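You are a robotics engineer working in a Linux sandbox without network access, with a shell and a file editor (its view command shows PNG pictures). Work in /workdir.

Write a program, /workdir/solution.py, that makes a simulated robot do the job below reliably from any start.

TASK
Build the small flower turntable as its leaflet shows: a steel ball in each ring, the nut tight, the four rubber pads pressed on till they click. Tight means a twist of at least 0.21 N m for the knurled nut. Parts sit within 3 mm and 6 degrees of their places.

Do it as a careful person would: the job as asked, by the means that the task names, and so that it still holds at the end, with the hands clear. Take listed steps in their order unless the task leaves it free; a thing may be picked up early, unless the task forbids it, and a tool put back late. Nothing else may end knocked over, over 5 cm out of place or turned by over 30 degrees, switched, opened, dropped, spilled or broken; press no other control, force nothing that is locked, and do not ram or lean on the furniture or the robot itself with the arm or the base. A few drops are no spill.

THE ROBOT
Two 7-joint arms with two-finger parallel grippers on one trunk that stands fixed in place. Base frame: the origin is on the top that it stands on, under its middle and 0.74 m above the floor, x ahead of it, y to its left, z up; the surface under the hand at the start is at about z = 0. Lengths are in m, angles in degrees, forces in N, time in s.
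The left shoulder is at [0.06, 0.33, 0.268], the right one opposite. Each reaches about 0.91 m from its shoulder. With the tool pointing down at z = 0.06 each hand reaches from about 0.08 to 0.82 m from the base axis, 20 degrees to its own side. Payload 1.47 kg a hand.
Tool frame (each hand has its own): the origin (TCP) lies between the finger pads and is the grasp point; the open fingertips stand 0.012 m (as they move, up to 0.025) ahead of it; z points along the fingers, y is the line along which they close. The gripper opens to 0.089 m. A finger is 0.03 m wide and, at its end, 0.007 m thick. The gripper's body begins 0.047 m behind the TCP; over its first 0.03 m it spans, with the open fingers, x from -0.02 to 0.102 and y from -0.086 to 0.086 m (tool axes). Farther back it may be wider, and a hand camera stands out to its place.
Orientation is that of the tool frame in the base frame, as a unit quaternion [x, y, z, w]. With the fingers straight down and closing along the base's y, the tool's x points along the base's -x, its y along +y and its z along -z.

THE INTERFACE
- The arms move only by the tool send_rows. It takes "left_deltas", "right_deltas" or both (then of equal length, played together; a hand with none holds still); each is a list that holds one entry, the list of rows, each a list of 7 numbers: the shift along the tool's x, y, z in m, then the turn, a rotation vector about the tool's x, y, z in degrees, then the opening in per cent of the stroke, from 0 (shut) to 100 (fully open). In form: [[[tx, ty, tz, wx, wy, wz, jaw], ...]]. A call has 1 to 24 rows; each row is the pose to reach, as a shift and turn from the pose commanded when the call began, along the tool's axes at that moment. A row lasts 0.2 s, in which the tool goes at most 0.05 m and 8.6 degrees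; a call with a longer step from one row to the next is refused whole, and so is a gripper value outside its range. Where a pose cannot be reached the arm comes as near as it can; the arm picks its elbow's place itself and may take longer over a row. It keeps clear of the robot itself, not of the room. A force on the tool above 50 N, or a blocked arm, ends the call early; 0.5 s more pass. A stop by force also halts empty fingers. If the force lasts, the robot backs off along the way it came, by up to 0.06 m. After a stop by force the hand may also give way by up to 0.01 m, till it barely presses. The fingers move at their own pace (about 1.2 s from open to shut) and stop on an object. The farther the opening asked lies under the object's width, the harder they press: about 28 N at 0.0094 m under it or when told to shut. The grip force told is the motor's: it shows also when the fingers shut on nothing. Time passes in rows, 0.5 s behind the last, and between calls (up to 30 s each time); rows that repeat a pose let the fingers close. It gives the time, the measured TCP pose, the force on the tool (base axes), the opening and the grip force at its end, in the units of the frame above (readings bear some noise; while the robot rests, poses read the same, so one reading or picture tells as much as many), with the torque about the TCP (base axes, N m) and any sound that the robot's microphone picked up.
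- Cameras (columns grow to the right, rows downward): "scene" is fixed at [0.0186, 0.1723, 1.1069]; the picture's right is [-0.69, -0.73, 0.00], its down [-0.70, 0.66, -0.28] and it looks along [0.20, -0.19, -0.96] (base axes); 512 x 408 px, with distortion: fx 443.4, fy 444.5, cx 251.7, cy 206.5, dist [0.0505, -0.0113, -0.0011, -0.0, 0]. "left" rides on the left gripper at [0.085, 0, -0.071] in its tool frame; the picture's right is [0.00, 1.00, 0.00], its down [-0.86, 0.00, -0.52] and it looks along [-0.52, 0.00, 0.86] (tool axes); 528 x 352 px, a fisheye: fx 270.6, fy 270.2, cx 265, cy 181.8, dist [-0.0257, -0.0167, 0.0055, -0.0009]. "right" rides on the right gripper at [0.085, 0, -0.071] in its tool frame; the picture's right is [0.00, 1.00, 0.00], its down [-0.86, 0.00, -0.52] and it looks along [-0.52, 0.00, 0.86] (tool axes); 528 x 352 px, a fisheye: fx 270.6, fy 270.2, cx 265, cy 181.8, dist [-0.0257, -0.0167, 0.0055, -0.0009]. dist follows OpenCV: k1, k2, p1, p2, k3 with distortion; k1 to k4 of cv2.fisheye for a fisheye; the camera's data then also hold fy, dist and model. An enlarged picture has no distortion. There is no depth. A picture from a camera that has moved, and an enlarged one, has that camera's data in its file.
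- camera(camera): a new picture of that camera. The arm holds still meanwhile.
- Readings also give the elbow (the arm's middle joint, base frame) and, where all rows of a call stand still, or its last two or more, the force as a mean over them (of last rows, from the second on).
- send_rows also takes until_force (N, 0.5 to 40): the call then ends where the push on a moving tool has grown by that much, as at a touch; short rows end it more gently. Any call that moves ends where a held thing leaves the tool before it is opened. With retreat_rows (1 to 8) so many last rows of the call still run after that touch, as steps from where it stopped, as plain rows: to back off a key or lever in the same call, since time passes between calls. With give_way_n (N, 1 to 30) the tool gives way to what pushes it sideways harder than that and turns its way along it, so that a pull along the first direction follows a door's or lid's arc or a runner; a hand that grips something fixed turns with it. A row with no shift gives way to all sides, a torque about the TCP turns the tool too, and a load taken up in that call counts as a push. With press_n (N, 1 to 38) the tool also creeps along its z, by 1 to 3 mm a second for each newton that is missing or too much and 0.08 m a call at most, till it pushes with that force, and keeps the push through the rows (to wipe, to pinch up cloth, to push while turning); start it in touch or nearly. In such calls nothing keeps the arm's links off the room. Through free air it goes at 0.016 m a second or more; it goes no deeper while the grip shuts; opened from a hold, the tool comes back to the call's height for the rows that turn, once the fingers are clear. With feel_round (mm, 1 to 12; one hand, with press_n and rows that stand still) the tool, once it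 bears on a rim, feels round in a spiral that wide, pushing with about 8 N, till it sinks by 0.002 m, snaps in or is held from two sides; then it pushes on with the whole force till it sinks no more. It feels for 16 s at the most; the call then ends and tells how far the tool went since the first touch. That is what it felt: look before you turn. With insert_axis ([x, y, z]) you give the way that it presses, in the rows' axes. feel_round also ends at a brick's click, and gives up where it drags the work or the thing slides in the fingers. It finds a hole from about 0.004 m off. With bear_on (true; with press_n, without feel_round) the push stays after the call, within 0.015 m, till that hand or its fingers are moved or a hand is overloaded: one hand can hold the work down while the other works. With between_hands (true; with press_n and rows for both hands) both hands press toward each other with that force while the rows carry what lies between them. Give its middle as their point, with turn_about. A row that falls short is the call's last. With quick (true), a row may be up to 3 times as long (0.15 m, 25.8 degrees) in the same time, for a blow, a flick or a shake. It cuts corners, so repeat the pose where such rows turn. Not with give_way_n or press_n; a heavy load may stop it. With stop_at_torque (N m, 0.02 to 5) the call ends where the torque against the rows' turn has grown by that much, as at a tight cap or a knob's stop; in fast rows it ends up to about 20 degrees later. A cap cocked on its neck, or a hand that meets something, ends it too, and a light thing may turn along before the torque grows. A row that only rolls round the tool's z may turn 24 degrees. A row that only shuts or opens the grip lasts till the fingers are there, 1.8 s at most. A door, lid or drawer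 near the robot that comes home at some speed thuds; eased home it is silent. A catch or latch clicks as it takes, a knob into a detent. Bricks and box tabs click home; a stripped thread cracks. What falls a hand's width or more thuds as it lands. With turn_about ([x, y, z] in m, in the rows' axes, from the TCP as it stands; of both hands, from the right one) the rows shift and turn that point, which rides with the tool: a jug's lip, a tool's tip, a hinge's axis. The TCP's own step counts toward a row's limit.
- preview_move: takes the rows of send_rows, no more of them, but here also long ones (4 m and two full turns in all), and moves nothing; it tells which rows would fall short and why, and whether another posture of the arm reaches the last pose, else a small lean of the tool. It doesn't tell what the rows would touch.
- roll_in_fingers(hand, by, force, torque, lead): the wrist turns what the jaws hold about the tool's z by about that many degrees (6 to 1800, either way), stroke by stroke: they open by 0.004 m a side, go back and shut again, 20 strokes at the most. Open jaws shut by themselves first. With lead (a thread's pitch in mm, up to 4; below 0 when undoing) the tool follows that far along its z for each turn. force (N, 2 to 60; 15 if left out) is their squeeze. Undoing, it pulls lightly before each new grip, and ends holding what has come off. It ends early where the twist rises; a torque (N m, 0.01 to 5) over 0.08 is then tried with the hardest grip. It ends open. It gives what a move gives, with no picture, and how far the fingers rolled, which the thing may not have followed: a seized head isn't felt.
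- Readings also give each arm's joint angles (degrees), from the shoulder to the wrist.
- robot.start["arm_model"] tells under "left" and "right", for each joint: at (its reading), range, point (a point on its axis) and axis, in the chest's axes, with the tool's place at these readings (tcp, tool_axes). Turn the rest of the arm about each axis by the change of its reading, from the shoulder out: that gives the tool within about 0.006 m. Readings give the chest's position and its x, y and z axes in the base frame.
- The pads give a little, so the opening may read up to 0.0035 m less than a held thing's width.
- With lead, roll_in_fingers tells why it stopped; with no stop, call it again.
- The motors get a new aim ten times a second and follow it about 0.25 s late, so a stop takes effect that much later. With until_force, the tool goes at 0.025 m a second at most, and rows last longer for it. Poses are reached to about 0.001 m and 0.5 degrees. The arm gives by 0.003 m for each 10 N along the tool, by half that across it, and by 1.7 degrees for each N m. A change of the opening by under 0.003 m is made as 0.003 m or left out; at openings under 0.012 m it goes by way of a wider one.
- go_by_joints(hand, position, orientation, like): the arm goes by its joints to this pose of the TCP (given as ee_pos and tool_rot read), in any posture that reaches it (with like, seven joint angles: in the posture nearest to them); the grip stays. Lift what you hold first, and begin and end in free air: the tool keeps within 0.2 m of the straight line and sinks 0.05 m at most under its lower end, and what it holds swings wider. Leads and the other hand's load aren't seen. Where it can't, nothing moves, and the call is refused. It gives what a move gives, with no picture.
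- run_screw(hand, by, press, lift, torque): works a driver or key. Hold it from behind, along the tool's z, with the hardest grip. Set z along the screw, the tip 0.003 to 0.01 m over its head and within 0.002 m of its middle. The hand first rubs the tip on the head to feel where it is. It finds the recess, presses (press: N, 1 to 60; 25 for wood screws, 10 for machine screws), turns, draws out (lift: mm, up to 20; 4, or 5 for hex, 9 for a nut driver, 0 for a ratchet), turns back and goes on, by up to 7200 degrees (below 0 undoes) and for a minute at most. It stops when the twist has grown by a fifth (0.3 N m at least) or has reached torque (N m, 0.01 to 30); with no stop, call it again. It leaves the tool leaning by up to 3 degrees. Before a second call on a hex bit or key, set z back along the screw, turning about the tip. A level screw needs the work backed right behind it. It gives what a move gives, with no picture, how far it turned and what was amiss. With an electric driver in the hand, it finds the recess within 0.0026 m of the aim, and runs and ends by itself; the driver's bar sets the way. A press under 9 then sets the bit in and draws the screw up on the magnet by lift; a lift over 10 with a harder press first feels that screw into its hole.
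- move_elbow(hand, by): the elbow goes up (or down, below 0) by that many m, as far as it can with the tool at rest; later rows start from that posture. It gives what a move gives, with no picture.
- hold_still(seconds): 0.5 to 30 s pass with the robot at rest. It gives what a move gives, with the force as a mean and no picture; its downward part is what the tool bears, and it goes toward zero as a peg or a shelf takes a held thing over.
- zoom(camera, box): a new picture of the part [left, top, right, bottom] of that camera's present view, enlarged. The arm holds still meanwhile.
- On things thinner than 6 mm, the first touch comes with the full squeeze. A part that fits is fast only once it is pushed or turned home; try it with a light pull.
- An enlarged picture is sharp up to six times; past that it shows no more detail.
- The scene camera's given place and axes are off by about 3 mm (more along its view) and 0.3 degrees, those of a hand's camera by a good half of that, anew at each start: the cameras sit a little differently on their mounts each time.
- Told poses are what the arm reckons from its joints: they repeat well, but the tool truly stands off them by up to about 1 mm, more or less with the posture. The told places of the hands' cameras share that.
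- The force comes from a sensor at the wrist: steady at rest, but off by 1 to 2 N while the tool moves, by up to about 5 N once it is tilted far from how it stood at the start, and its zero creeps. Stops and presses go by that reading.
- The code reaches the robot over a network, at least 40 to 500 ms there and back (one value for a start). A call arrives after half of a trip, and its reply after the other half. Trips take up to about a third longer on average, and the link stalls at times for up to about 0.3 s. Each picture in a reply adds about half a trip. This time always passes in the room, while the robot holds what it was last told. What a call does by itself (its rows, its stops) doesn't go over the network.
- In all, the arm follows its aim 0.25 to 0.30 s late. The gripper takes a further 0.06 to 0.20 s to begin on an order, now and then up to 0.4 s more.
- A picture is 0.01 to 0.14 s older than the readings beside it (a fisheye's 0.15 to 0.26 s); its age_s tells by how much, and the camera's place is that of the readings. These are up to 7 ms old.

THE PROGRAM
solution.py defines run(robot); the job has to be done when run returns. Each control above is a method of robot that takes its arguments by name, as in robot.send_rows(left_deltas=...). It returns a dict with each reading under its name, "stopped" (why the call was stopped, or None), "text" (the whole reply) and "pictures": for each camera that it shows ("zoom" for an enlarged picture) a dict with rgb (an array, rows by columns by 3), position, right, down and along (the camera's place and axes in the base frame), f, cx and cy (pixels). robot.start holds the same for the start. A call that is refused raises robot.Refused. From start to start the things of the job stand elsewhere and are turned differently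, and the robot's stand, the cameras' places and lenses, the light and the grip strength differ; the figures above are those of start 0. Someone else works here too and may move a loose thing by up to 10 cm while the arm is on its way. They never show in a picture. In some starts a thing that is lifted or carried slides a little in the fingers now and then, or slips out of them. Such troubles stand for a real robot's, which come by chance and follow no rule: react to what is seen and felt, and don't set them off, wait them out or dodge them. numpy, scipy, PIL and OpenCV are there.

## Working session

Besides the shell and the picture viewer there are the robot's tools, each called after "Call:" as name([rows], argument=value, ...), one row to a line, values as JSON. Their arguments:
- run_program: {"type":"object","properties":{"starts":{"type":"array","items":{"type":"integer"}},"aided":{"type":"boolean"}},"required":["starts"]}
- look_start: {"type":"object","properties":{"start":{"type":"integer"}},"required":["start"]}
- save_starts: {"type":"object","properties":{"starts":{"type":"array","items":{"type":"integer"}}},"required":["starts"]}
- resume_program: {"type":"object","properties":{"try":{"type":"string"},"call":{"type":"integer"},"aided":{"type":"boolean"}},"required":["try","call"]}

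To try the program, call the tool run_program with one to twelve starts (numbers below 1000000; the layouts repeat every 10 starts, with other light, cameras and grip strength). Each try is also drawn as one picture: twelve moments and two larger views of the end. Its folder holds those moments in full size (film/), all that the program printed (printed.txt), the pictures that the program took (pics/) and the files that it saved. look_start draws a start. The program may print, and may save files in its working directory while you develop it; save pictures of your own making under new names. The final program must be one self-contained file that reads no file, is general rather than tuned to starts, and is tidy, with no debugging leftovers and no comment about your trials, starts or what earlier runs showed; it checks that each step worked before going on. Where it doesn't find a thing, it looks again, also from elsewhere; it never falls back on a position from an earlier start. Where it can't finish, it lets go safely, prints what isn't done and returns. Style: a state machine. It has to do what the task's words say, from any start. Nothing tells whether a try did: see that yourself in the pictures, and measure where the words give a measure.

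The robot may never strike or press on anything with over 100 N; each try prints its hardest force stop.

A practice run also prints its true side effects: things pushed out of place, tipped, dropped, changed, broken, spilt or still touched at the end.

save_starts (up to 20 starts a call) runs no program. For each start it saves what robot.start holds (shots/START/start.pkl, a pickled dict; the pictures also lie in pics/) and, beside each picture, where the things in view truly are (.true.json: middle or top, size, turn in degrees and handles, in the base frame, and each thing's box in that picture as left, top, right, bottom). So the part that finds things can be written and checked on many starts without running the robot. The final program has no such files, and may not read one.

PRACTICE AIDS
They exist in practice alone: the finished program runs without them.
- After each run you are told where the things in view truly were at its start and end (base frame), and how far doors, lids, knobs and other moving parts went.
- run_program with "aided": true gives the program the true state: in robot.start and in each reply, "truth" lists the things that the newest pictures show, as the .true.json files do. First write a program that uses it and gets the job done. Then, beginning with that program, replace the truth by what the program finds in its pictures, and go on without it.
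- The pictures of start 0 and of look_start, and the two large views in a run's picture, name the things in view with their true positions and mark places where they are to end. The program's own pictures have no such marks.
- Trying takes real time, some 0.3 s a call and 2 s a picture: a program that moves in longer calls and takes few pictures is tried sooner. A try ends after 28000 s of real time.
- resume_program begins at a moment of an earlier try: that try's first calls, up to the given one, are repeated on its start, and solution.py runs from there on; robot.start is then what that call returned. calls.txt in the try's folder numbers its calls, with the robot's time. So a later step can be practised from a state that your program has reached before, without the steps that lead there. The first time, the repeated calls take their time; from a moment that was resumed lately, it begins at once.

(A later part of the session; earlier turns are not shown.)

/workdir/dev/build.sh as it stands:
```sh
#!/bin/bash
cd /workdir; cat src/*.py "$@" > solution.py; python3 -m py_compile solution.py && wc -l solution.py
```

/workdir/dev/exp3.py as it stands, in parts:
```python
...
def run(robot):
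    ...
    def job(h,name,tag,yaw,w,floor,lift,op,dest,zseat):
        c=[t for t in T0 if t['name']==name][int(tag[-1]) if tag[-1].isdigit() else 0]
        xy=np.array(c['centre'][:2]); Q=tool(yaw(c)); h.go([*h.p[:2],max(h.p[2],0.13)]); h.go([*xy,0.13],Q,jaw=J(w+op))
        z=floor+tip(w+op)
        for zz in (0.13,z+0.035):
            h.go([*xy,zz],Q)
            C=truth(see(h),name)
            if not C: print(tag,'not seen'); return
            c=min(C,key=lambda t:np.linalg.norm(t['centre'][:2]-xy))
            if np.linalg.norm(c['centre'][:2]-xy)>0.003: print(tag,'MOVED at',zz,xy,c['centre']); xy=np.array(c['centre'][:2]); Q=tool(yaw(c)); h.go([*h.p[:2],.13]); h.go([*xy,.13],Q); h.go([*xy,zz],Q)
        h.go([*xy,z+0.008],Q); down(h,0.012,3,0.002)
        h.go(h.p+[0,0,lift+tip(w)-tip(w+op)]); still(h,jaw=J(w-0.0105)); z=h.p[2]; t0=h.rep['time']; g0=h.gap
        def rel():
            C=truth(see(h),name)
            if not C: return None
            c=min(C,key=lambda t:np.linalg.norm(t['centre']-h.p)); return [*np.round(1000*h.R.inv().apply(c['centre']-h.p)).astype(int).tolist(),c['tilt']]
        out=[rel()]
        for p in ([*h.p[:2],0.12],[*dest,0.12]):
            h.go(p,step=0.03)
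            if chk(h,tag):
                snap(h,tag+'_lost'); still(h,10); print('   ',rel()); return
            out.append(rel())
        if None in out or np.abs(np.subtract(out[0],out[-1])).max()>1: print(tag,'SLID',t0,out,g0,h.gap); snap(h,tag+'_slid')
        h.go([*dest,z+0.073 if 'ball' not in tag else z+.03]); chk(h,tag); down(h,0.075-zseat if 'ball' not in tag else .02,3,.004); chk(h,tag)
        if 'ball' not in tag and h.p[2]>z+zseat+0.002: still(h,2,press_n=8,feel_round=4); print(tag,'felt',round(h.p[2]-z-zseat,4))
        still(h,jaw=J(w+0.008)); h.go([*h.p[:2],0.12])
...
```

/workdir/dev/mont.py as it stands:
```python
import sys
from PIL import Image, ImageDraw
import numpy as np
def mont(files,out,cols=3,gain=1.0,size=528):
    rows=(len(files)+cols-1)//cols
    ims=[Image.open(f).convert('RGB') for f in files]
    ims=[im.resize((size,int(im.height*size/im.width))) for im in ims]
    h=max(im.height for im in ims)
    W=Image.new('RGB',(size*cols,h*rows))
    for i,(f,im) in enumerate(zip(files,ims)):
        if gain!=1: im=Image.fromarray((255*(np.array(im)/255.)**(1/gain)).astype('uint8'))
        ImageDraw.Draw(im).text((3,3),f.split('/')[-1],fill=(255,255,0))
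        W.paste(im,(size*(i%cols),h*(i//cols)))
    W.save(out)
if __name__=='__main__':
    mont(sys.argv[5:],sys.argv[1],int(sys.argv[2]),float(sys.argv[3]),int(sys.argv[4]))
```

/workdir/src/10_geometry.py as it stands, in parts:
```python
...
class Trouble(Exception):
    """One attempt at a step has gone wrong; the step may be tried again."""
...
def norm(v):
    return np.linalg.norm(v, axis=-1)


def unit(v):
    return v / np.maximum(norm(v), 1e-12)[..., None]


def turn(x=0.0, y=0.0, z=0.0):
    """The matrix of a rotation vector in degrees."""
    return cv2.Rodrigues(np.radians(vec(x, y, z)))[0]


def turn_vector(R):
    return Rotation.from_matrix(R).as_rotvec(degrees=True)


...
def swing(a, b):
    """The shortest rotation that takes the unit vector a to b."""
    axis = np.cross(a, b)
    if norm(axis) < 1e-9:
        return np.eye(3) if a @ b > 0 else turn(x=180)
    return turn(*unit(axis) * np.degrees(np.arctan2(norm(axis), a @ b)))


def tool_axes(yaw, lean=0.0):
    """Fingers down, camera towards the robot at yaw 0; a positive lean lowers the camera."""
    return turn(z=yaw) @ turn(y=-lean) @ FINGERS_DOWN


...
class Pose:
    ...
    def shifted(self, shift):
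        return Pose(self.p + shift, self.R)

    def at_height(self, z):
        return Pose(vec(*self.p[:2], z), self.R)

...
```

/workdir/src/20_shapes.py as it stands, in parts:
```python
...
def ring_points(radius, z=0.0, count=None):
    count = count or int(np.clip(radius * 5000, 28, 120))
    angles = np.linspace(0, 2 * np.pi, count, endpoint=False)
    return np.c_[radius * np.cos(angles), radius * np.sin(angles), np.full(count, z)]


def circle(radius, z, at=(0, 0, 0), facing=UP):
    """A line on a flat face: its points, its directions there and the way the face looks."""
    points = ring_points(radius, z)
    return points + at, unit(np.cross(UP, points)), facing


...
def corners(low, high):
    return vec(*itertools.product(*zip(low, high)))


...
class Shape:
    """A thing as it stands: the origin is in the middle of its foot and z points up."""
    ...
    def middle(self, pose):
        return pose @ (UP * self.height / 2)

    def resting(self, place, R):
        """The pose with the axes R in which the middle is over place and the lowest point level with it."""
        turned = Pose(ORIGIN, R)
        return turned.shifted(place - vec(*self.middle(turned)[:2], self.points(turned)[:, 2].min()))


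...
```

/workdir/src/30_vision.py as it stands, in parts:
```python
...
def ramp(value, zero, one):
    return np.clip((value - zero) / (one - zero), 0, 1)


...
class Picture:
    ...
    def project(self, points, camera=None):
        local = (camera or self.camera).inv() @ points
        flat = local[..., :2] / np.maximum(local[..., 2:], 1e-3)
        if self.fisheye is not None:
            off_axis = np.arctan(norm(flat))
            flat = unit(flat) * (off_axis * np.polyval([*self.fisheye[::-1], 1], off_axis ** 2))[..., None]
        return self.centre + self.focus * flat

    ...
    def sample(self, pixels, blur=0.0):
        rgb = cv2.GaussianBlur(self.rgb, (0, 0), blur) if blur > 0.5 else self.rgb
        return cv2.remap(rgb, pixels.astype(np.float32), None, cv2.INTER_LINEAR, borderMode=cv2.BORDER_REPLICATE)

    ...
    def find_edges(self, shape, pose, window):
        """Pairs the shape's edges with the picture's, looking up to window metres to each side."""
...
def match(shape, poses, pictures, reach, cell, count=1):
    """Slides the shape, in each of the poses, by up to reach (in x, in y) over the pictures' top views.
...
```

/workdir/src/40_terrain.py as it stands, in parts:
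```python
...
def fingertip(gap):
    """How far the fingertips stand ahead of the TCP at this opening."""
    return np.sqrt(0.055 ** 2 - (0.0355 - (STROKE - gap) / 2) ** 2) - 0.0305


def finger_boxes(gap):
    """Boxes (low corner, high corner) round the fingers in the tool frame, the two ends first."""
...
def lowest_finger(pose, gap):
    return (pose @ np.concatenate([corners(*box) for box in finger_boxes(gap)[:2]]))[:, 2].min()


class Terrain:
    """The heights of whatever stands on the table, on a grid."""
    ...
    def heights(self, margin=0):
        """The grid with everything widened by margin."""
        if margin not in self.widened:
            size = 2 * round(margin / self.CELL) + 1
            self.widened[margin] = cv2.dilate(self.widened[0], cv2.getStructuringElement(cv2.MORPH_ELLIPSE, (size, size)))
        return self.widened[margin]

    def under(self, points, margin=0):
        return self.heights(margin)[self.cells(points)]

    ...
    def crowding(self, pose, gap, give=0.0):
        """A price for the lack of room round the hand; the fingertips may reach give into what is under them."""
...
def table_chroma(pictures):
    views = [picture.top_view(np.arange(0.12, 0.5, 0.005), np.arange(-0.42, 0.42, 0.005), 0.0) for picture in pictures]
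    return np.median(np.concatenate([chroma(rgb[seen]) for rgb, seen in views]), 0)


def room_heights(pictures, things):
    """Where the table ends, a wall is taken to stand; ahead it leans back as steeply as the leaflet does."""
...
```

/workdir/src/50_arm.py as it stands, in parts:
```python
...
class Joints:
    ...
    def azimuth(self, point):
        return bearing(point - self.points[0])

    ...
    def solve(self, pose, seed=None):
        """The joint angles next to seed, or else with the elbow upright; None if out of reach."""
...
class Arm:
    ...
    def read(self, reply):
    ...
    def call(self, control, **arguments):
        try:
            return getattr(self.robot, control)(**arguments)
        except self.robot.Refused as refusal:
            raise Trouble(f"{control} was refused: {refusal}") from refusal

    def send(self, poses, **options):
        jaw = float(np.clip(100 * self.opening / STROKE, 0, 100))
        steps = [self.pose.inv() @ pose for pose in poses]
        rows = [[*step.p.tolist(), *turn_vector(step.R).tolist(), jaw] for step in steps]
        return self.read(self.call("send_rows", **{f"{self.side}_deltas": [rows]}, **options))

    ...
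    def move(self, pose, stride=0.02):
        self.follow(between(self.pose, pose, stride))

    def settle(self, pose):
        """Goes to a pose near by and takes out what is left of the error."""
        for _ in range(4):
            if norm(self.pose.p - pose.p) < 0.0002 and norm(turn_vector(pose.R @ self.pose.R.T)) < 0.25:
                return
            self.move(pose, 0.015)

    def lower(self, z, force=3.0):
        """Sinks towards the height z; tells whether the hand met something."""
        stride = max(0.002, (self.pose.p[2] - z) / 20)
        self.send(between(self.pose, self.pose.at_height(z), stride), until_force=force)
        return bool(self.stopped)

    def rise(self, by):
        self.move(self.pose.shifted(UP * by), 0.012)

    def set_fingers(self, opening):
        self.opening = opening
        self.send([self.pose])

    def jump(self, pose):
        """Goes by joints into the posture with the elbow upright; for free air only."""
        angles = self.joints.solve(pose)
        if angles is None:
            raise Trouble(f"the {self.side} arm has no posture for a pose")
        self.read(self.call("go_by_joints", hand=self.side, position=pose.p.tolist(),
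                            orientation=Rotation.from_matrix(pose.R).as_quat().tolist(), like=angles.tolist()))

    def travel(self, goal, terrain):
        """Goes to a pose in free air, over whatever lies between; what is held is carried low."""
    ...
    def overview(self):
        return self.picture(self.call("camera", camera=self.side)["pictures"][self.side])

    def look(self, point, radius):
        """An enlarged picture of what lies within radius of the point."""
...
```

```bash
cd /workdir && cat > src/60_job.py <<'E'
# ---------------------------------------------------------------- the job

@dataclass(eq=False)
class Thing:
    shape: Shape
    pose: Pose
    holder: "Thing" = None                          # the block, for a ball in one of its pockets
    failed: list = field(default_factory=list)      # tool axes of the grips that came to nothing


@dataclass
class Handling:
    count: int
    width: float        # between the fingers
    play: float         # how much wider the fingers open round it
    tip: float          # the fingertips' height over its foot
    rim: float          # its foot's height where it meets the spindle, bush, ring or peg
    seat: float         # its foot's height when it is home


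PARTS = {
    BUSH: Handling(1, 0.018, 0.014, 0.012, SPINDLE_TOP, BASE_TOP),
    CAGE: Handling(1, 0.034, 0.008, 0.0064, 0.049, BASE_TOP),
    BALL: Handling(8, 0.016, 0.012, 0.0036, 0.029, BASE_TOP),
    DISC: Handling(1, 0.036, 0.016, 0.002, 0.049, 0.036),
    WASHER: Handling(1, 0.028, 0.012, 0.001, SPINDLE_TOP, 0.049),
    NUT: Handling(1, 0.030, 0.012, 0.001, SPINDLE_TOP, 0.057),
    PAD: Handling(4, 0.024, 0.012, 0.008, PEG_TOP, DISC_TOP),
}
PIN_TIP = Shape("pin", "plain", 0.004, 0.0, solids=[([(0.004, -0.005), (0.004, -0.0011), (0.0029, 0)], ORIGIN)])
THREAD_START = 0.064
THREAD_PITCH_MM = 1.25
TIGHTENING_TORQUE = 0.3
SQUEEZE = 0.0105
HOVER = 0.06
TRIES_PER_PART = 7


class State(Enum):
    SURVEY = auto()
    CALIBRATE = auto()
    INSPECT = auto()
    FIND = auto()
    PICK = auto()
    MOUNT = auto()
    TIGHTEN = auto()
    SET_DOWN = auto()
    RECOVER = auto()
    FINISHED = auto()


def variants(shape, pose, span=None, step=4.0):
    """The pose turned about its own axis through span degrees, or through the shape's whole period."""
    if not shape.period:
        return [pose]
    span = span or shape.period
    return [Pose(pose.p, pose.R @ turn(z=angle)) for angle in np.arange(-span / 2, span / 2 + 0.1, step)]


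def locate(shape, pose, picture, reach, span=None, freedom=LEVEL):
    """Finds the shape within reach of pose."""
    cell = 0.002 if shape.radius > 0.02 else 0.0007
    rough = match(shape, variants(shape, pose, span, 3.0), [picture], reach, cell)[0]
    return fit(shape, rough.pose, [picture], freedom, 1.5 * cell)


def glint(picture, middle):
    """The contrast within a ball's outline at this place; a polished ball always shows much."""
    spots = np.concatenate([ring_points(r, count=int(r * 8000)) for r in np.linspace(0.001, 0.0055, 8)])
    spots = middle + spots @ swing(UP, unit(picture.camera.p - middle)).T
    light = np.log(picture.sample(picture.project(spots)[None]).mean(-1) + 8)
    return np.ptp(np.quantile(light, (0.1, 0.99)))


class Job:
    def __init__(self, robot):
        self.robot = robot
        self.arms = [Arm(robot, "right"), Arm(robot, "left")]
        self.arm = None                             # the one at work; the other is parked
        self.room = 0.0
        self.centre = None                          # the middle of the base's foot
        self.levels = {}                            # the table's height there, as each arm reckons it
        self.turns = {CAGE: 0.0, DISC: 0.0}
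        self.loose = []
        self.mounted = {shape: set() for shape in PARTS}
        self.nut_tight = False
        self.part = None
        self.last_seen = None
        self.tries = 0

    # ---- what is known

    @property
    def due(self):
        """The kind of part that goes on next."""
        return next((shape for shape in PARTS if len(self.mounted[shape]) < PARTS[shape].count), None)

    def seat(self, shape, index=0):
        offset = ORIGIN
        if shape is BALL:
            offset = turn(z=self.turns[CAGE]) @ RINGS[index]
        if shape is PAD:
            offset = turn(z=self.turns[DISC]) @ PEGS[index]
        return Pose(self.centre + offset + UP * PARTS[shape].seat, turn(z=self.turns.get(shape, 0)))

    def things(self):
        stack = [Thing(shape, self.seat(shape, index)) for shape in PARTS for index in self.mounted[shape]]
        return [Thing(BASE, Pose(self.centre))] + stack + self.loose

    def terrain(self, without=None):
        return Terrain([thing for thing in self.things() if thing is not without], self.room)

    def relocate(self, thing, pose):
        change = pose @ thing.pose.inv()
        for other in self.loose:
            if thing in (other, other.holder):
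                other.pose = change @ other.pose

    # ---- getting about

    def park(self, arm):
        sense = arm.joints.sense
        goal = Pose(vec(0.30, -0.33 * sense, 0.52), tool_axes(-90 * sense))
        if arm.pose.p[2] < 0.4:
            arm.travel(Pose(vec(0.33, -0.22 * sense, 0.42), goal.R), self.terrain())
        arm.jump(goal)

    def take(self, arm):
        if self.arm not in (None, arm):
            self.park(self.arm)
        self.arm = arm

    def go(self, pose):
        self.arm.travel(pose, self.terrain())

    def cheapest(self, options, opening, terrain, give=0.0, above=HOVER):
        """Of options (price, arm, pose), the cheapest that has room and is in reach, also from above."""
        def total(price, arm, pose):
            spin = arm.joints.spin(pose)
            return (price + terrain.crowding(pose, opening, give) + 2 * ramp(abs(spin), 140, 170)
                    + abs(spin - arm.joints.spin(arm.pose)) / 200)

        for price, arm, pose in sorted(((total(*option), *option[1:]) for option in options), key=lambda o: o[0]):
            if price < np.inf and all(arm.joints.solve(pose.shifted(UP * z)) is not None for z in (0, above)):
                return arm, pose
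        raise Trouble("there is no room or reach for the hand")

    def detour(self, arm, point):
        """A price for using this arm at this point."""
        return 3 * (arm is not self.arm) + 60 * max(0.0, arm.joints.sense * point[1] - 0.06)

    def view_from_above(self, point, height, arms):
        options = [(self.detour(arm, point), arm, Pose(vec(*point[:2], height), tool_axes(yaw)))
                   for arm in arms for yaw in range(0, 360, 15)]
        arm, pose = self.cheapest(options, STROKE, self.terrain(), above=0.0)
        self.take(arm)
        self.go(pose)
        self.arm.settle(pose)

    # ---- states

    def survey(self):
        """Looks over the table from high up and maps the parts and the room."""
        pictures = []
        for arm in self.arms:
            arm.set_fingers(STROKE)
            if arm.pose.p[2] < 0.41:
                arm.move(arm.pose.at_height(0.42), 0.04)
        for arm in self.arms:
            self.park(arm)
        for arm in self.arms:
            own = []
            for y, lean in ((0.0, -12), (0.17, -10), (0.32, -8)):
                R = tool_axes(-90 * arm.joints.sense, lean)
                arm.jump(Pose(vec(0.32 + 0.02 * self.tries, -y * arm.joints.sense, 0.44) - R @ CAMERA.p, R))
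                own.append(arm.overview())
            arm.table = table_chroma(own)
            for picture in own:
                picture.table = arm.table
            pictures += own
            self.park(arm)
        self.arm = None

        def candidates(shape, cell, count):
            poses = variants(shape, Pose(vec(0.33, 0, 0)), step=5.0)
            return match(shape, poses, pictures, (0.29, 0.58), cell, count)

        large = [Thing(shape, candidates(shape, 0.003, 1)[0].pose) for shape in (BASE, CAGE, DISC, TRAY)]
        self.centre, self.loose, tray = large[0].pose.p, large[1:], large[-1]
        self.loose += [Thing(BALL, tray.pose @ Pose(pocket), tray) for pocket in POCKETS]
        self.room = room_heights(pictures, large)
        for shape in (NUT, BUSH, PAD, WASHER):
            terrain = self.terrain()
            clear = [found for found in candidates(shape, 0.0015, 40)
                     if found.score > 0.25 and terrain.under(found.pose.p, 0.012) < 0.005]
            self.loose += [Thing(shape, found.pose) for found in clear[:PARTS[shape].count]]
        return State.CALIBRATE

    def calibrate(self):
        """Finds how each hand's camera truly sits: feels the base's height, then sees it from three sides."""
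        for arm in self.arms[::-1]:
            self.view_from_above(self.centre, 0.17, [arm])
            pictures = [arm.look(self.centre + UP * BASE_TOP, 0.105)]
            found = locate(BASE, Pose(self.centre), pictures[0], 0.03, freedom=ANY_WAY)
            if found.score < 0.6:
                raise Trouble("the base isn't where it seemed to be")
            self.centre = vec(*found.pose.p[:2], 0)
            arm.set_fingers(0.04)
            feel = Pose(self.centre + UP * (BASE_TOP + fingertip(0.04)), arm.pose.R)
            arm.move(feel.shifted(UP * 0.006))
            if not arm.lower(feel.p[2] - 0.005) or abs(arm.pose.p[2] - feel.p[2]) > 0.004:
                raise Trouble("the base's top wasn't felt at its height")
            self.levels[arm] = self.centre[2] = arm.pose.p[2] - fingertip(arm.gap) - BASE_TOP
            arm.rise(0.07)
            arm.set_fingers(STROKE)
            terrain = self.terrain()
            for spin in (-115, 0, 115):
                pose = Pose(self.centre + UP * 0.115, tool_axes(arm.joints.azimuth(self.centre) - 180 - spin))
                if terrain.crowding(pose, STROKE) < 4:
                    arm.jump(pose)
                    arm.call("hold_still", seconds=0.5)
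                    pictures.append(arm.look(self.centre + UP * BASE_TOP, 0.09))
            found = fit(BASE, Pose(self.centre), pictures, vec(0.01, 0.01, 0, 0.3, 0.3, 0), 0.005,
                        mount_freedom=vec(0.002, 0.002, 0.003, 0.2, 0.2, 0.2))
            if found.score < 0.6:
                raise Trouble("the pictures of the base don't agree")
            arm.mount = found.mount
        return State.INSPECT

    def inspect(self):
        """Looks at the turntable from above and takes from the picture what is on it and where."""
        self.view_from_above(self.centre, 0.16, [self.arm])
        self.centre[2] = self.levels[self.arm]
        picture = self.arm.look(self.centre + UP * 0.035, 0.105)
        flat = LEVEL * (1, 1, 0.3, 1, 1, 1)
        if self.mounted[DISC]:
            found = locate(DISC, self.seat(DISC), picture, 0.012, 88, flat)
            self.turns[DISC] = found.pose.yaw
        else:
            found = locate(BASE, Pose(self.centre), picture, 0.012, freedom=flat)
        if found.score < 0.5:
            raise Trouble("the turntable doesn't look as it should")
        self.centre[:2] = found.pose.p[:2]
        if self.mounted[CAGE] and not self.mounted[DISC]:
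            found = locate(CAGE, self.seat(CAGE), picture, 0.004, freedom=flat)
            self.turns[CAGE] = found.pose.yaw
            print("glint", np.round([glint(picture, BALL.middle(self.seat(BALL, i))) for i in range(8)], 2), self.mounted[BALL])
        return State.FIND if self.due else State.FINISHED

    def find(self):
        """Chooses the next part and the grip, and looks at it from right above that grip."""
        shape = self.due
        known = [thing for thing in self.loose if thing.shape is shape]
        if not known:
            raise Trouble(f"no {shape.name} is known")
        self.part = part = min(known, key=lambda thing: (len(thing.failed), -thing.pose.p[0]))
        arm, grip = self.plan_grip(part)
        if arm is not self.arm:
            self.take(arm)
            return State.INSPECT
        arm.opening = PARTS[shape].width + PARTS[shape].play
        self.go(grip.shifted(UP * HOVER))
        before = part.pose
        target = part.holder or part
        picture = arm.look(target.shape.middle(target.pose), target.shape.radius + 0.018)
        found = locate(target.shape, target.pose, picture, 0.014, 24, LEVEL * (1, 1, 1.5, 1, 1, 1))
        if found.score < 0.55:
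            raise Trouble(f"the {shape.name} isn't where it was")
        self.relocate(target, found.pose.at_height(target.pose.p[2]))
        if shape is BALL:
            print("pockets", np.round([glint(picture, BALL.middle(target.pose @ Pose(p))) for p in POCKETS], 2))
        self.grip = part.pose @ before.inv() @ grip if shape is DISC else grip.shifted(part.pose.p - before.p)
        return State.PICK

    def plan_grip(self, part):
        shape, how = part.shape, PARTS[part.shape]
        opening = how.width + how.play
        yaws = part.pose.yaw + np.arange(0, 360, 180 if shape is DISC else 10)
        options = []
        for yaw, lean in itertools.product(yaws, (0, 6, 12, 18, 22) if shape.radius < 0.02 else (0,)):
            R = tool_axes(yaw, lean)
            pose = Pose(part.pose.p - R @ vec(min(lean / 1500, 0.008), 0, fingertip(how.width) - 0.004), R)
            pose.p[2] += part.pose.p[2] + how.tip - lowest_finger(pose, how.width)
            repeat = sum(3 for failed in part.failed if norm(turn_vector(R @ failed.T)) < 25)
            options += [(self.detour(arm, pose.p) + lean / 2 + repeat, arm, pose) for arm in self.arms]
        return self.cheapest(options, opening, self.terrain(part), 0.001)

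    def pick(self):
        """Feels for what the part stands on, grips the part at a known height over that and lifts it."""
        arm, part, grip = self.arm, self.part, self.grip
        how = PARTS[part.shape]
        part.failed.append(grip.R)
        ends = grip @ np.concatenate([corners(*box) for box in finger_boxes(arm.opening)[:2]])
        floor = part.pose.p[2] + 0.006 if part.shape is CAGE else self.terrain(part).under(ends).max()
        touch = grip.shifted(UP * (floor - lowest_finger(grip, arm.opening)))
        arm.settle(touch.at_height(part.pose.p[2] + part.shape.height + 0.004 + touch.p[2] - floor))
        if not arm.lower(touch.p[2] - 0.004) or abs(arm.pose.p[2] - touch.p[2]) > 0.003:
            raise Trouble(f"the fingers didn't get down beside the {part.shape.name}")
        error = UP * (floor - lowest_finger(arm.pose, arm.gap))
        arm.settle(grip.shifted(-error))
        arm.set_fingers(how.width - SQUEEZE)
        if not -0.004 < arm.gap - how.width < 0.0015:
            raise Trouble(f"the fingers didn't close on the {part.shape.name}")
        held = arm.pose.inv() @ part.pose.shifted(-error)
        if part.shape is BALL:
            held = BALL.resting(BALL.middle(held), np.eye(3))
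            held = Pose(held.p + UP * BALL.radius, FINGERS_DOWN)
        held.p[1] = 0.0
        self.loose.remove(part)
        arm.load = Thing(part.shape, held)
        arm.rise(0.02)
        return State.MOUNT

    def mount(self):
        """Carries the part over its place, lines the two up by a close picture and lowers it home."""
        arm, load = self.arm, self.arm.load
        shape, how = load.shape, PARTS[load.shape]
        options, indices = [], {}
        for index in set(range(how.count)) - self.mounted[shape]:
            seat = self.seat(shape, index)
            for angle in self.turns[CAGE] + np.arange(0, 360, 45 if shape is DISC else 15):
                pose = Pose(seat.p, turn(z=angle)) @ load.pose.inv()
                options.append((0.0, arm, pose))
                indices[id(pose)] = index
        _, home = self.cheapest(options, how.width + 0.008, self.terrain(), 0.008)
        index = indices[id(home)]
        seat = self.seat(shape, index)
        wide_bore = shape in (CAGE, DISC)
        over = home.shifted(UP * ((SPINDLE_TOP + 0.008 if wide_bore else how.rim + 0.03) - how.seat))
        self.go(over)
        arm.settle(over)
        if wide_bore and arm.lower(home.p[2] + how.rim + 0.003 - how.seat):
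            raise Trouble(f"the {shape.name} doesn't go over the spindle")
        tip = seat.p + UP * (max(how.rim, SPINDLE_TOP * wide_bore) - how.seat)
        picture = arm.look((tip + shape.middle(arm.pose @ load.pose)) / 2, 0.03)
        if shape is not BALL:
            found = fit(shape, arm.pose @ load.pose, [picture], vec(0.002, 0.002, 0.0003, 0.5, 0.5, 2 * wide_bore))
            load.pose = arm.pose.inv() @ found.pose
            found = fit(PIN_TIP, Pose(tip), [picture], vec(0.001, 0.001, 0, 0, 0, 0), 0.0015)
            if found.score > 0.5:
                seat = seat.shifted(found.pose.p - tip)
        home = home.shifted(seat.p - (home @ load.pose).p)
        arm.settle(home.shifted(UP * (how.rim + 0.0025 - how.seat)))
        arm.heard.clear()
        if shape is PAD:
            self.press_on(home)
        else:
            self.insert(home.shifted(UP * (THREAD_START - how.seat) * (shape is NUT)))
        if shape in self.turns:
            self.turns[shape] = (arm.pose @ load.pose).yaw
        self.mounted[shape].add(index)
        arm.load = None
        if shape is NUT:
            return State.TIGHTEN
        arm.set_fingers(how.width + 0.008)
        arm.rise(0.05)
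        return State.INSPECT

    def insert(self, home):
        arm = self.arm
        slack = 0.009 if arm.load.shape is BALL else 0.0025
        for spiral in (0, 2, 4):
            if spiral:
                arm.send([arm.pose] * 2, press_n=8, feel_round=spiral)
            if arm.pose.p[2] > home.p[2] + slack or not spiral:
                arm.lower(home.p[2] - 0.003, 4.0)
            if arm.pose.p[2] < home.p[2] + slack:
                return
        raise Trouble(f"the {arm.load.shape.name} doesn't go home")

    def press_on(self, home):
        arm = self.arm
        arm.lower(home.p[2], 4.0)
        arm.lower(home.p[2] - 0.006, 24.0)
        print("pad", arm.heard, arm.pose.p - home.p)

    def tighten(self):
        arm = self.arm
        for _ in range(6):
            arm.read(arm.call("roll_in_fingers", hand=arm.side, by=1080, force=15,
                              torque=TIGHTENING_TORQUE, lead=THREAD_PITCH_MM))
            if arm.stopped:
                break
        self.nut_tight = "torque asked for" in arm.stopped
        arm.opening = PARTS[NUT].width + PARTS[NUT].play
        arm.rise(0.05)
        return State.INSPECT

    def run(self):
        state = State.SURVEY
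        while state is not State.FINISHED:
            try:
                state = getattr(self, state.name.lower())()
            except Trouble as trouble:
                print(f"{state.name}: {trouble}")
                break
        if self.arm:
            self.park(self.arm)


def run(robot):
    Job(robot).run()
E
cat > dev/log.py <<'E'


# ---- development log
import time as _time
np.set_printoptions(precision=2, suppress=True, linewidth=200)
_LOG = open("log.txt", "w"); _N = [0]; _T = [0.0]; _print = print
def log(*a): _print(*a, file=_LOG, flush=True)
def print(*a):
    log("!!", *a)
    if not str(a[0]).startswith(("glint", "pockets", "pad", "dbg")): _print(*a)
_fit = fit
def fit(shape, pose, pictures, *a, **k):
    f = _fit(shape, pose, pictures, *a, **k); _N[0] += 1
    log(f"    fit#{_N[0]} {shape.name} score {f.score:.2f} at {f.pose.p*1000} moved {(f.pose.p-pose.p)*1000} yaw {f.pose.yaw:.1f} tilt {f.pose.tilt:.1f}" + (f" mount {f.mount.p*1000} {turn_vector(f.mount.R)}" if norm(f.mount.p) else ""))
    pic = pictures[-1]; im = pic.rgb[:, :, ::-1].astype("u1").copy()
    placed = pic.camera @ f.mount.inv() @ pic.camera.inv() @ f.pose
    pts, px, ac, found = pic.find_edges(shape, placed, 0.0005)
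    for (u, v), ok in zip(pic.project(placed @ pts), found):
        cv2.circle(im, (int(u*16), int(v*16)), 16, (0, 255, 0) if ok else (0, 0, 255), -1, cv2.LINE_AA, 4)
    cv2.imwrite(f"f{_N[0]:03d}_{shape.name[:6].replace(' ','')}.jpg", im)
    return f
_call = Arm.call
def _logged(self, control, **k):
    r = _call(self, control, **k)
    if "time" in r:
        _T[0] = r["time"]; s = self.side; rows = k.get(s + "_deltas", [[]])[0]
        opts = {a: b for a, b in k.items() if a in ("until_force", "press_n", "feel_round", "by", "torque")}
        log(f"  {r['time']:6.1f} {s[0]} {control[:5]} n={len(rows)} {opts or ''} p={vec(*r[s+'_ee_pos'])*1000} gap={r[s+'_finger_gap']*1000:.1f} F={r[s+'_ft_force']} q3,4,7={[r[s+'_joint angles'][i] for i in (2,3,6)]} {(r['stopped'] or '')[:90]} {r.get('heard') or ''}")
    return r
Arm.call = _logged
def _wrap(name):
    f = getattr(Job, name)
    def g(self):
        log(f"== {name} {self.due and self.due.name} t={_T[0]}")
        out = f(self)
        if name == "survey":
            for t in self.things(): t.shape is not BALL and log("    ", t.shape.name, t.pose.p*1000, round(t.pose.yaw))
            cv2.imwrite("terrain.png", (np.sqrt(self.terrain().heights()/0.35)*255).astype("u1")[::-1, ::-1])
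        return out
    setattr(Job, name, g)
for _s in State:
    if hasattr(Job, _s.name.lower()): _wrap(_s.name.lower())
E
dev/build.sh dev/log.py
```

```text
1205 solution.py
```

Call:
run_program(starts=[6])

```text
start 6: the program crashed; ended at 18 s after 12 calls; force stops 0; side effects: none; picture: runs/015_start6/film.png
truly, at the start (base frame, m): green spindle base middle [0.289, -0.042, 0.035], turned -91.0 degrees; brass bush middle [0.431, -0.156, 0.015], turned -82.0 degrees; ball cage middle [0.289, -0.255, 0.005], turned -87.0 degrees; steel ball middle [0.259, -0.452, 0.019], turned -56.0 degrees; steel ball middle [0.294, -0.429, 0.019], turned -56.0 degrees; steel ball middle [0.329, -0.406, 0.019], turned -56.0 degrees; steel ball middle [0.364, -0.383, 0.019], turned -56.0 degrees; steel ball middle [0.282, -0.487, 0.019], turned -56.0 degrees; steel ball middle [0.317, -0.464, 0.019], turned -56.0 degrees; steel ball middle [0.352, -0.441, 0.019], turned -56.0 degrees; steel ball middle [0.387, -0.418, 0.019], turned -56.0 degrees; plywood disc middle [0.275, 0.192, 0.012], turned -73.0 degrees; thick washer middle [0.417, -0.215, 0.004], turned -75.0 degrees; knurled nut middle [0.462, -0.284, 0.006], turned -75.0 degrees; rubber pad middle [0.459, 0.096, 0.013], turned -51.0 degrees; rubber pad middle [0.521, 0.179, 0.013], turned -65.0 degrees
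truly, at the end (base frame, m): green spindle base middle [0.289, -0.042, 0.035], turned -91.0 degrees; brass bush middle [0.431, -0.156, 0.015], turned -82.0 degrees; ball cage middle [0.289, -0.255, 0.005], turned -87.0 degrees; steel ball middle [0.259, -0.452, 0.019], turned -56.0 degrees; steel ball middle [0.294, -0.429, 0.019], turned -56.0 degrees; steel ball middle [0.329, -0.406, 0.019], turned -56.0 degrees; steel ball middle [0.364, -0.383, 0.019], turned -56.0 degrees; steel ball middle [0.282, -0.487, 0.019], turned -56.0 degrees; steel ball middle [0.317, -0.464, 0.019], turned -56.0 degrees; steel ball middle [0.352, -0.441, 0.019], turned -56.0 degrees; steel ball middle [0.387, -0.418, 0.019], turned -56.0 degrees; plywood disc middle [0.275, 0.192, 0.012], turned -73.0 degrees; thick washer middle [0.417, -0.215, 0.004], turned -75.0 degrees; knurled nut middle [0.462, -0.284, 0.006], turned -75.0 degrees; rubber pad middle [0.459, 0.096, 0.013], turned -51.0 degrees; rubber pad middle [0.521, 0.179, 0.013], turned -65.0 degrees
Traceback (most recent call last):
  File "solution.py", line 1163, in run
    Job(robot).run()
    ~~~~~~~~~~~~~~^^
  File "solution.py", line 1154, in run
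    state = getattr(self, state.name.lower())()
  File "solution.py", line 1198, in g
    out = f(self)
  File "solution.py", line 942, in survey
    self.park(arm)
    ~~~~~~~~~^^^^^
  File "solution.py", line 886, in park
    arm.travel(Pose(vec(0.33, -0.22 * sense, 0.42), goal.R), self.terrain())
                                                             ~~~~~~~~~~~~^^
  File "solution.py", line 872, in terrain
    return Terrain([thing for thing in self.things() if thing is not without], self.room)
  File "solution.py", line 504, in __init__
    pieces = [thing.pose @ piece for thing in things for piece in thing.shape.pieces]
              ~~~~~~~~~~~^~~~~~~
  File "solution.py", line 83, in __matmul__
    return np.asarray(other) @ self.R.T + self.p
           ~~~~~~~~~~~~~~~~~~~~~~~~~~~~~^~~~~~~~
TypeError: unsupported operand type(s) for +: 'float' and 'NoneType'
```

```bash
cd /workdir && wc -l src/*.py && sed -i 's/if arm.pose.p\[2\] < 0.4:/if arm.pose.p[2] < 0.35:/' src/60_job.py && dev/build.sh dev/log.py
```

```text
  104 src/10_geometry.py
  148 src/20_shapes.py
  201 src/30_vision.py
  103 src/40_terrain.py
  205 src/50_arm.py
  402 src/60_job.py
 1163 total
1205 solution.py
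```

Call:
run_program(starts=[6])

```text
start 6: the program ran to its end; ended at 84 s after 42 calls; force stops 0; side effects: none; picture: runs/016_start6/film.png
truly, at the start (base frame, m): green spindle base middle [0.289, -0.042, 0.035], turned -91.0 degrees; brass bush middle [0.431, -0.156, 0.015], turned -82.0 degrees; ball cage middle [0.289, -0.255, 0.005], turned -87.0 degrees; steel ball middle [0.259, -0.452, 0.019], turned -56.0 degrees; steel ball middle [0.294, -0.429, 0.019], turned -56.0 degrees; steel ball middle [0.329, -0.406, 0.019], turned -56.0 degrees; steel ball middle [0.364, -0.383, 0.019], turned -56.0 degrees; steel ball middle [0.282, -0.487, 0.019], turned -56.0 degrees; steel ball middle [0.317, -0.464, 0.019], turned -56.0 degrees; steel ball middle [0.352, -0.441, 0.019], turned -56.0 degrees; steel ball middle [0.387, -0.418, 0.019], turned -56.0 degrees; plywood disc middle [0.275, 0.192, 0.012], turned -73.0 degrees; thick washer middle [0.417, -0.215, 0.004], turned -75.0 degrees; knurled nut middle [0.462, -0.284, 0.006], turned -75.0 degrees; rubber pad middle [0.459, 0.096, 0.013], turned -51.0 degrees; rubber pad middle [0.521, 0.179, 0.013], turned -65.0 degrees
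truly, at the end (base frame, m): green spindle base middle [0.388, -0.049, 0.035], turned -91.0 degrees; brass bush middle [0.431, -0.156, 0.015], turned -82.0 degrees; ball cage middle [0.289, -0.255, 0.005], turned -87.0 degrees; steel ball middle [0.259, -0.452, 0.019], turned -56.0 degrees; steel ball middle [0.294, -0.429, 0.019], turned -56.0 degrees; steel ball middle [0.329, -0.406, 0.019], turned -56.0 degrees; steel ball middle [0.364, -0.383, 0.019], turned -56.0 degrees; steel ball middle [0.282, -0.487, 0.019], turned -56.0 degrees; steel ball middle [0.317, -0.464, 0.019], turned -56.0 degrees; steel ball middle [0.352, -0.441, 0.019], turned -56.0 degrees; steel ball middle [0.387, -0.418, 0.019], turned -56.0 degrees; plywood disc middle [0.275, 0.192, 0.012], turned -73.0 degrees; thick washer middle [0.417, -0.215, 0.004], turned -75.0 degrees; knurled nut middle [0.462, -0.284, 0.006], turned -75.0 degrees; rubber pad middle [0.459, 0.096, 0.013], turned -51.0 degrees; rubber pad middle [0.521, 0.179, 0.013], turned -65.0 degrees
CALIBRATE: the pictures of the base don't agree
```

```bash
cd /workdir && cut -c1-190 runs/016_start6/log.txt; ls runs/016_start6 runs/016_start6/pics; python3 dev/mont.py /tmp/m.png 4 1.0 400 runs/016_start6/terrain.png runs/016_start6/f0*.jpg runs/016_start6/pics/*zoom.png
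```

```text
== survey bush t=0.0
     0.8 r send_ n=1  p=[ 407.2 -484.3  297. ] gap=88.8 F=[0.0, 0.0, -0.1] q3,4,7=[35.4, 124.5, 143.0]  
     2.4 r send_ n=4  p=[ 406.9 -484.8  420.4] gap=88.8 F=[-0.1, -0.3, 0.1] q3,4,7=[32.7, 101.7, 145.2]  
     3.3 l send_ n=1  p=[458.  -63.2 223.6] gap=88.8 F=[0.0, 0.3, 0.0] q3,4,7=[13.8, 95.3, -132.4]  
     4.9 l send_ n=5  p=[457.6 -63.1 420. ] gap=88.8 F=[0.1, 0.0, -0.3] q3,4,7=[15.5, 53.2, -132.1]  
    10.3 r go_by n=0  p=[ 300.  -330.1  520. ] gap=88.8 F=[-0.3, -0.4, 0.2] q3,4,7=[-0.8, 95.4, -89.2]  
    13.1 l go_by n=0  p=[301.1 329.7 520.4] gap=88.8 F=[-0.1, -0.1, 0.0] q3,4,7=[-0.2, 95.0, -90.1]  
    14.7 r go_by n=0  p=[320.3 -68.4 352.5] gap=88.8 F=[-0.3, -0.5, 0.3] q3,4,7=[0.6, 125.1, -52.5]  
    16.4 r go_by n=0  p=[ 320.1 -241.5  355.2] gap=88.8 F=[-0.2, -0.2, 0.1] q3,4,7=[-0.9, 132.4, -79.7]  
    18.1 r go_by n=0  p=[ 320.  -394.7  357.5] gap=88.8 F=[-0.1, -0.3, 0.1] q3,4,7=[0.6, 128.8, -111.5]  
    19.8 r go_by n=0  p=[ 300.4 -329.7  520.1] gap=88.8 F=[-0.1, -0.1, 0.1] q3,4,7=[-0.2, 95.3, -89.8]  
    22.2 l go_by n=0  p=[320.1  68.6 352.7] gap=88.8 F=[0.1, 0.1, -0.1] q3,4,7=[0.7, 125.3, -52.5]  
    24.1 l go_by n=0  p=[319.9 241.6 355.4] gap=88.8 F=[-0.2, -0.2, -0.2] q3,4,7=[-0.9, 132.1, -79.6]  
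    26.5 l go_by n=0  p=[320.  393.4 358.1] gap=88.8 F=[-0.1, 0.2, -0.1] q3,4,7=[0.1, 128.9, -110.9]  
    28.2 l go_by n=0  p=[300.3 329.4 519.8] gap=88.8 F=[-0.2, 0.2, -0.1] q3,4,7=[-0.1, 95.4, -89.9]  
     base [288. -42.   0.] 0
     cage [ 285. -255.    0.] 2
     disc [276. 192.   0.] -75
     ball block [ 318. -432.    0.] -55
     nut [ 456. -282.    0.] 0
     bush [ 426.  -154.5    0. ] 0
     pad [466.5 321.    0. ] 0
     pad [438.  181.5   0. ] 0
     pad [520.5 177.    0. ] 0
     pad [454.5  96.    0. ] 0
     washer [ 412.5 -213.     0. ] 0
== calibrate bush t=28.2
    51.1 l send_ n=17  p=[286.4 -41.2 169.2] gap=88.8 F=[-0.2, 0.2, -0.1] q3,4,7=[34.3, 129.7, -93.2]  
    52.0 l send_ n=1  p=[288.2 -41.4 170.2] gap=88.8 F=[-0.2, 0.4, -0.1] q3,4,7=[34.5, 129.4, -92.9]  
    53.0 l send_ n=1  p=[287.7 -42.5 169.9] gap=88.8 F=[0.0, 0.5, 0.1] q3,4,7=[34.5, 129.8, -92.9]  
    53.8 l send_ n=1  p=[288.5 -42.  170.1] gap=88.8 F=[0.1, 0.2, 0.1] q3,4,7=[34.4, 129.3, -92.8]  
    54.6 l send_ n=1  p=[287.9 -41.3 169.9] gap=88.8 F=[0.0, 0.2, 0.2] q3,4,7=[34.3, 129.5, -93.4]  
    fit#1 base score 0.90 at [289.27 -42.23   0.59] moved [-0.73 -0.23  0.59] yaw 0.0 tilt 0.2
    56.5 l send_ n=1  p=[287.9 -41.3 169.8] gap=39.9 F=[0.2, 0.2, -0.1] q3,4,7=[34.3, 129.5, -93.4]  
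    58.6 l send_ n=7  p=[289.3 -42.6  49.5] gap=39.9 F=[-0.2, 0.3, 0.2] q3,4,7=[31.4, 135.0, -82.3]  
    60.3 l send_ n=6 {'until_force': 3.0} p=[289.3 -42.7  43.8] gap=39.9 F=[-0.1, -0.2, 0.5] q3,4,7=[30.9, 135.3, -81.5] stopped in row 6 (left hand): the force on the tool changed by as muc
    62.1 l send_ n=6  p=[289.1 -42.4 113.7] gap=39.9 F=[0.1, 0.2, -0.1] q3,4,7=[34.9, 133.3, -89.2]  
    63.8 l send_ n=1  p=[289.2 -42.4 113.7] gap=88.8 F=[0.3, 0.2, -0.4] q3,4,7=[34.9, 133.2, -89.2]  
    68.6 l go_by n=0  p=[289.3 -42.5 115.2] gap=88.8 F=[0.0, -0.1, -0.1] q3,4,7=[5.2, 133.4, 115.4]  
    69.8 l hold_ n=0  p=[289.2 -42.5 115.1] gap=88.8 F=[-0.2, 0.3, -0.1] q3,4,7=[5.2, 133.4, 115.3]  
    73.0 l go_by n=0  p=[289.3 -43.  115. ] gap=88.8 F=[0.0, 0.1, -0.2] q3,4,7=[10.7, 133.1, 0.4]  
    74.1 l hold_ n=0  p=[289.4 -43.  115.1] gap=88.8 F=[0.0, 0.2, -0.1] q3,4,7=[10.7, 133.1, 0.5]  
    77.4 l go_by n=0  p=[289.5 -42.6 115.4] gap=88.8 F=[0.2, 0.4, -0.2] q3,4,7=[3.4, 132.9, -115.0]  
    78.5 l hold_ n=0  p=[289.4 -42.5 115.2] gap=88.8 F=[0.2, 0.2, -0.3] q3,4,7=[3.4, 132.9, -114.9]  
    fit#2 base score 0.26 at [289.05 -41.89   0.4 ] moved [-0.21  0.34  0.  ] yaw 0.0 tilt 0.2 mount [-0.61  0.35  0.19] [0.1  0.2  0.14]
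!! CALIBRATE: the pictures of the base don't agree
    82.8 l send_ n=16  p=[328.7 221.4 419.2] gap=88.8 F=[0.2, 0.1, -0.2] q3,4,7=[-5.9, 115.3, -63.9]  
    84.2 l go_by n=0  p=[299.8 329.1 520. ] gap=88.8 F=[0.1, 0.2, 0.1] q3,4,7=[-0.1, 95.1, -89.8]  
runs/016_start6:
calls.txt
f001_base.jpg
f002_base.jpg
film
film.png
log.txt
pics
printed.txt
solution.py
terrain.png

runs/016_start6/pics:
000_left.json
000_left.png
000_right.json
000_right.png
000_scene.json
000_scene.png
009_right.json
009_right.png
012_right.json
012_right.png
014_right.json
014_right.png
018_left.json
018_left.png
020_left.json
020_left.png
022_left.json
022_left.png
031_zoom.json
031_zoom.png
042_zoom.json
042_zoom.png
046_zoom.json
046_zoom.png
049_zoom.json
049_zoom.png
```

View /tmp/m.png

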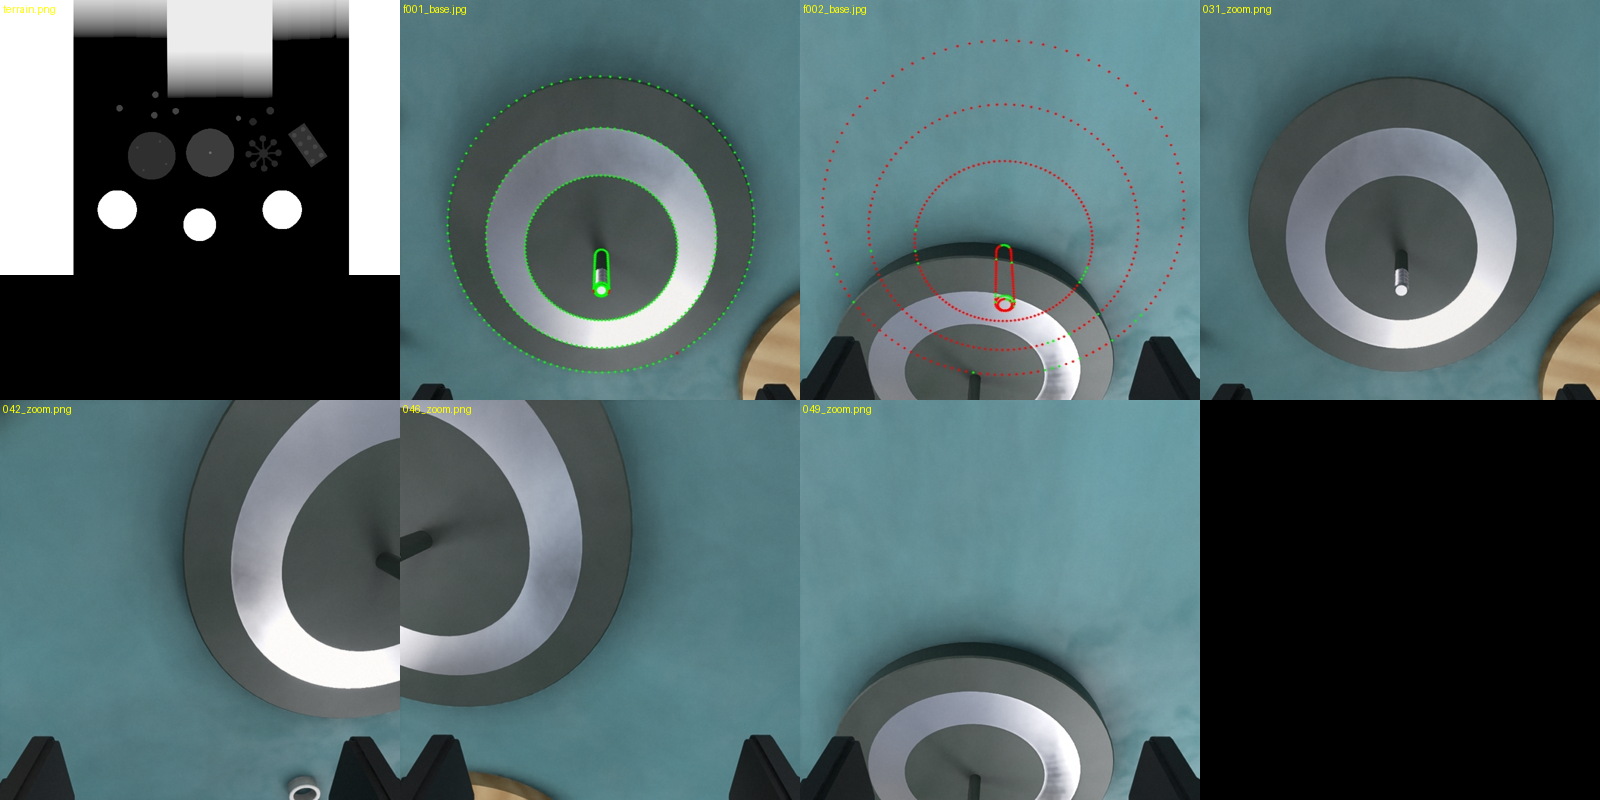

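```bash
cd /workdir
cat > dev/exp6.py <<'E'
def run(robot):
    np.set_printoptions(precision=2, suppress=True, linewidth=200)
    job=Job(robot); R,L=job.arms
    for a in job.arms: a.move(a.pose.at_height(0.42),0.04)
    job.park(L); job.park(R)
    a=R; P=Pose(vec(0.3,-0.1,0.22),tool_axes(-60)); a.jump(P)
    f=open('log.txt','w')
    def step(tag,d,n=1,hold=0,**k):
        p0=a.pose; q0=a.angles; d=vec(*d)/1000
        a.send([p0.shifted(d*(i+1)/n) for i in range(n)]+[p0.shifted(d)]*hold,**k)
        print(tag,d*1000,'err',(a.pose.p-p0.p-d)*1000,'rot',turn_vector(a.pose.R@p0.R.T),'tot',(a.pose.p-P.p)*1000,'dq',a.angles-q0,file=f)
    step('zero',(0,0,0))
    for d in (0.2,0.2,0.2,-0.2,-0.2,0.5,0.5,-0.5,-0.5): step('x',(d,0,0))
    for d in (0.3,0.3,-0.3,1,1,-1,-1): step('y',(0,d,0))
    for d in (-3,-3,-3,-3): step('z',(0,0,d),2)
    for d in (-3,-3): step('zh',(0,0,d),2,4)
    for d in (-3,-3,-3): step('zf',(0,0,d),2,until_force=3)
    for i in range(3): step('up',(0,0,30),3); step('dn',(0,0,-30),3); step('z0',(0,0,0),5)
E
dev/build.sh dev/exp6.py
```

```text
1181 solution.py
```

Call:
run_program(starts=[6])

```text
start 6: the program ran to its end; ended at 51 s after 40 calls; force stops 0; side effects: none; picture: runs/017_start6/film.png
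truly, at the start (base frame, m): green spindle base middle [0.289, -0.042, 0.035], turned -91.0 degrees; brass bush middle [0.431, -0.156, 0.015], turned -82.0 degrees; ball cage middle [0.289, -0.255, 0.005], turned -87.0 degrees; steel ball middle [0.259, -0.452, 0.019], turned -56.0 degrees; steel ball middle [0.294, -0.429, 0.019], turned -56.0 degrees; steel ball middle [0.329, -0.406, 0.019], turned -56.0 degrees; steel ball middle [0.364, -0.383, 0.019], turned -56.0 degrees; steel ball middle [0.282, -0.487, 0.019], turned -56.0 degrees; steel ball middle [0.317, -0.464, 0.019], turned -56.0 degrees; steel ball middle [0.352, -0.441, 0.019], turned -56.0 degrees; steel ball middle [0.387, -0.418, 0.019], turned -56.0 degrees; plywood disc middle [0.275, 0.192, 0.012], turned -73.0 degrees; thick washer middle [0.417, -0.215, 0.004], turned -75.0 degrees; knurled nut middle [0.462, -0.284, 0.006], turned -75.0 degrees; rubber pad middle [0.459, 0.096, 0.013], turned -51.0 degrees; rubber pad middle [0.521, 0.179, 0.013], turned -65.0 degrees
truly, at the end (base frame, m): green spindle base middle [0.289, -0.042, 0.035], turned -91.0 degrees; brass bush middle [0.431, -0.156, 0.015], turned -82.0 degrees; ball cage middle [0.289, -0.255, 0.005], turned -87.0 degrees; steel ball middle [0.259, -0.452, 0.019], turned -56.0 degrees; steel ball middle [0.294, -0.429, 0.019], turned -56.0 degrees; steel ball middle [0.329, -0.406, 0.019], turned -56.0 degrees; steel ball middle [0.364, -0.383, 0.019], turned -56.0 degrees; steel ball middle [0.282, -0.487, 0.019], turned -56.0 degrees; steel ball middle [0.317, -0.464, 0.019], turned -56.0 degrees; steel ball middle [0.352, -0.441, 0.019], turned -56.0 degrees; steel ball middle [0.387, -0.418, 0.019], turned -56.0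 degrees; plywood disc middle [0.275, 0.192, 0.012], turned -73.0 degrees; thick washer middle [0.417, -0.215, 0.004], turned -75.0 degrees; knurled nut middle [0.462, -0.284, 0.006], turned -75.0 degrees; rubber pad middle [0.459, 0.096, 0.013], turned -51.0 degrees; rubber pad middle [0.521, 0.179, 0.013], turned -65.0 degrees
```

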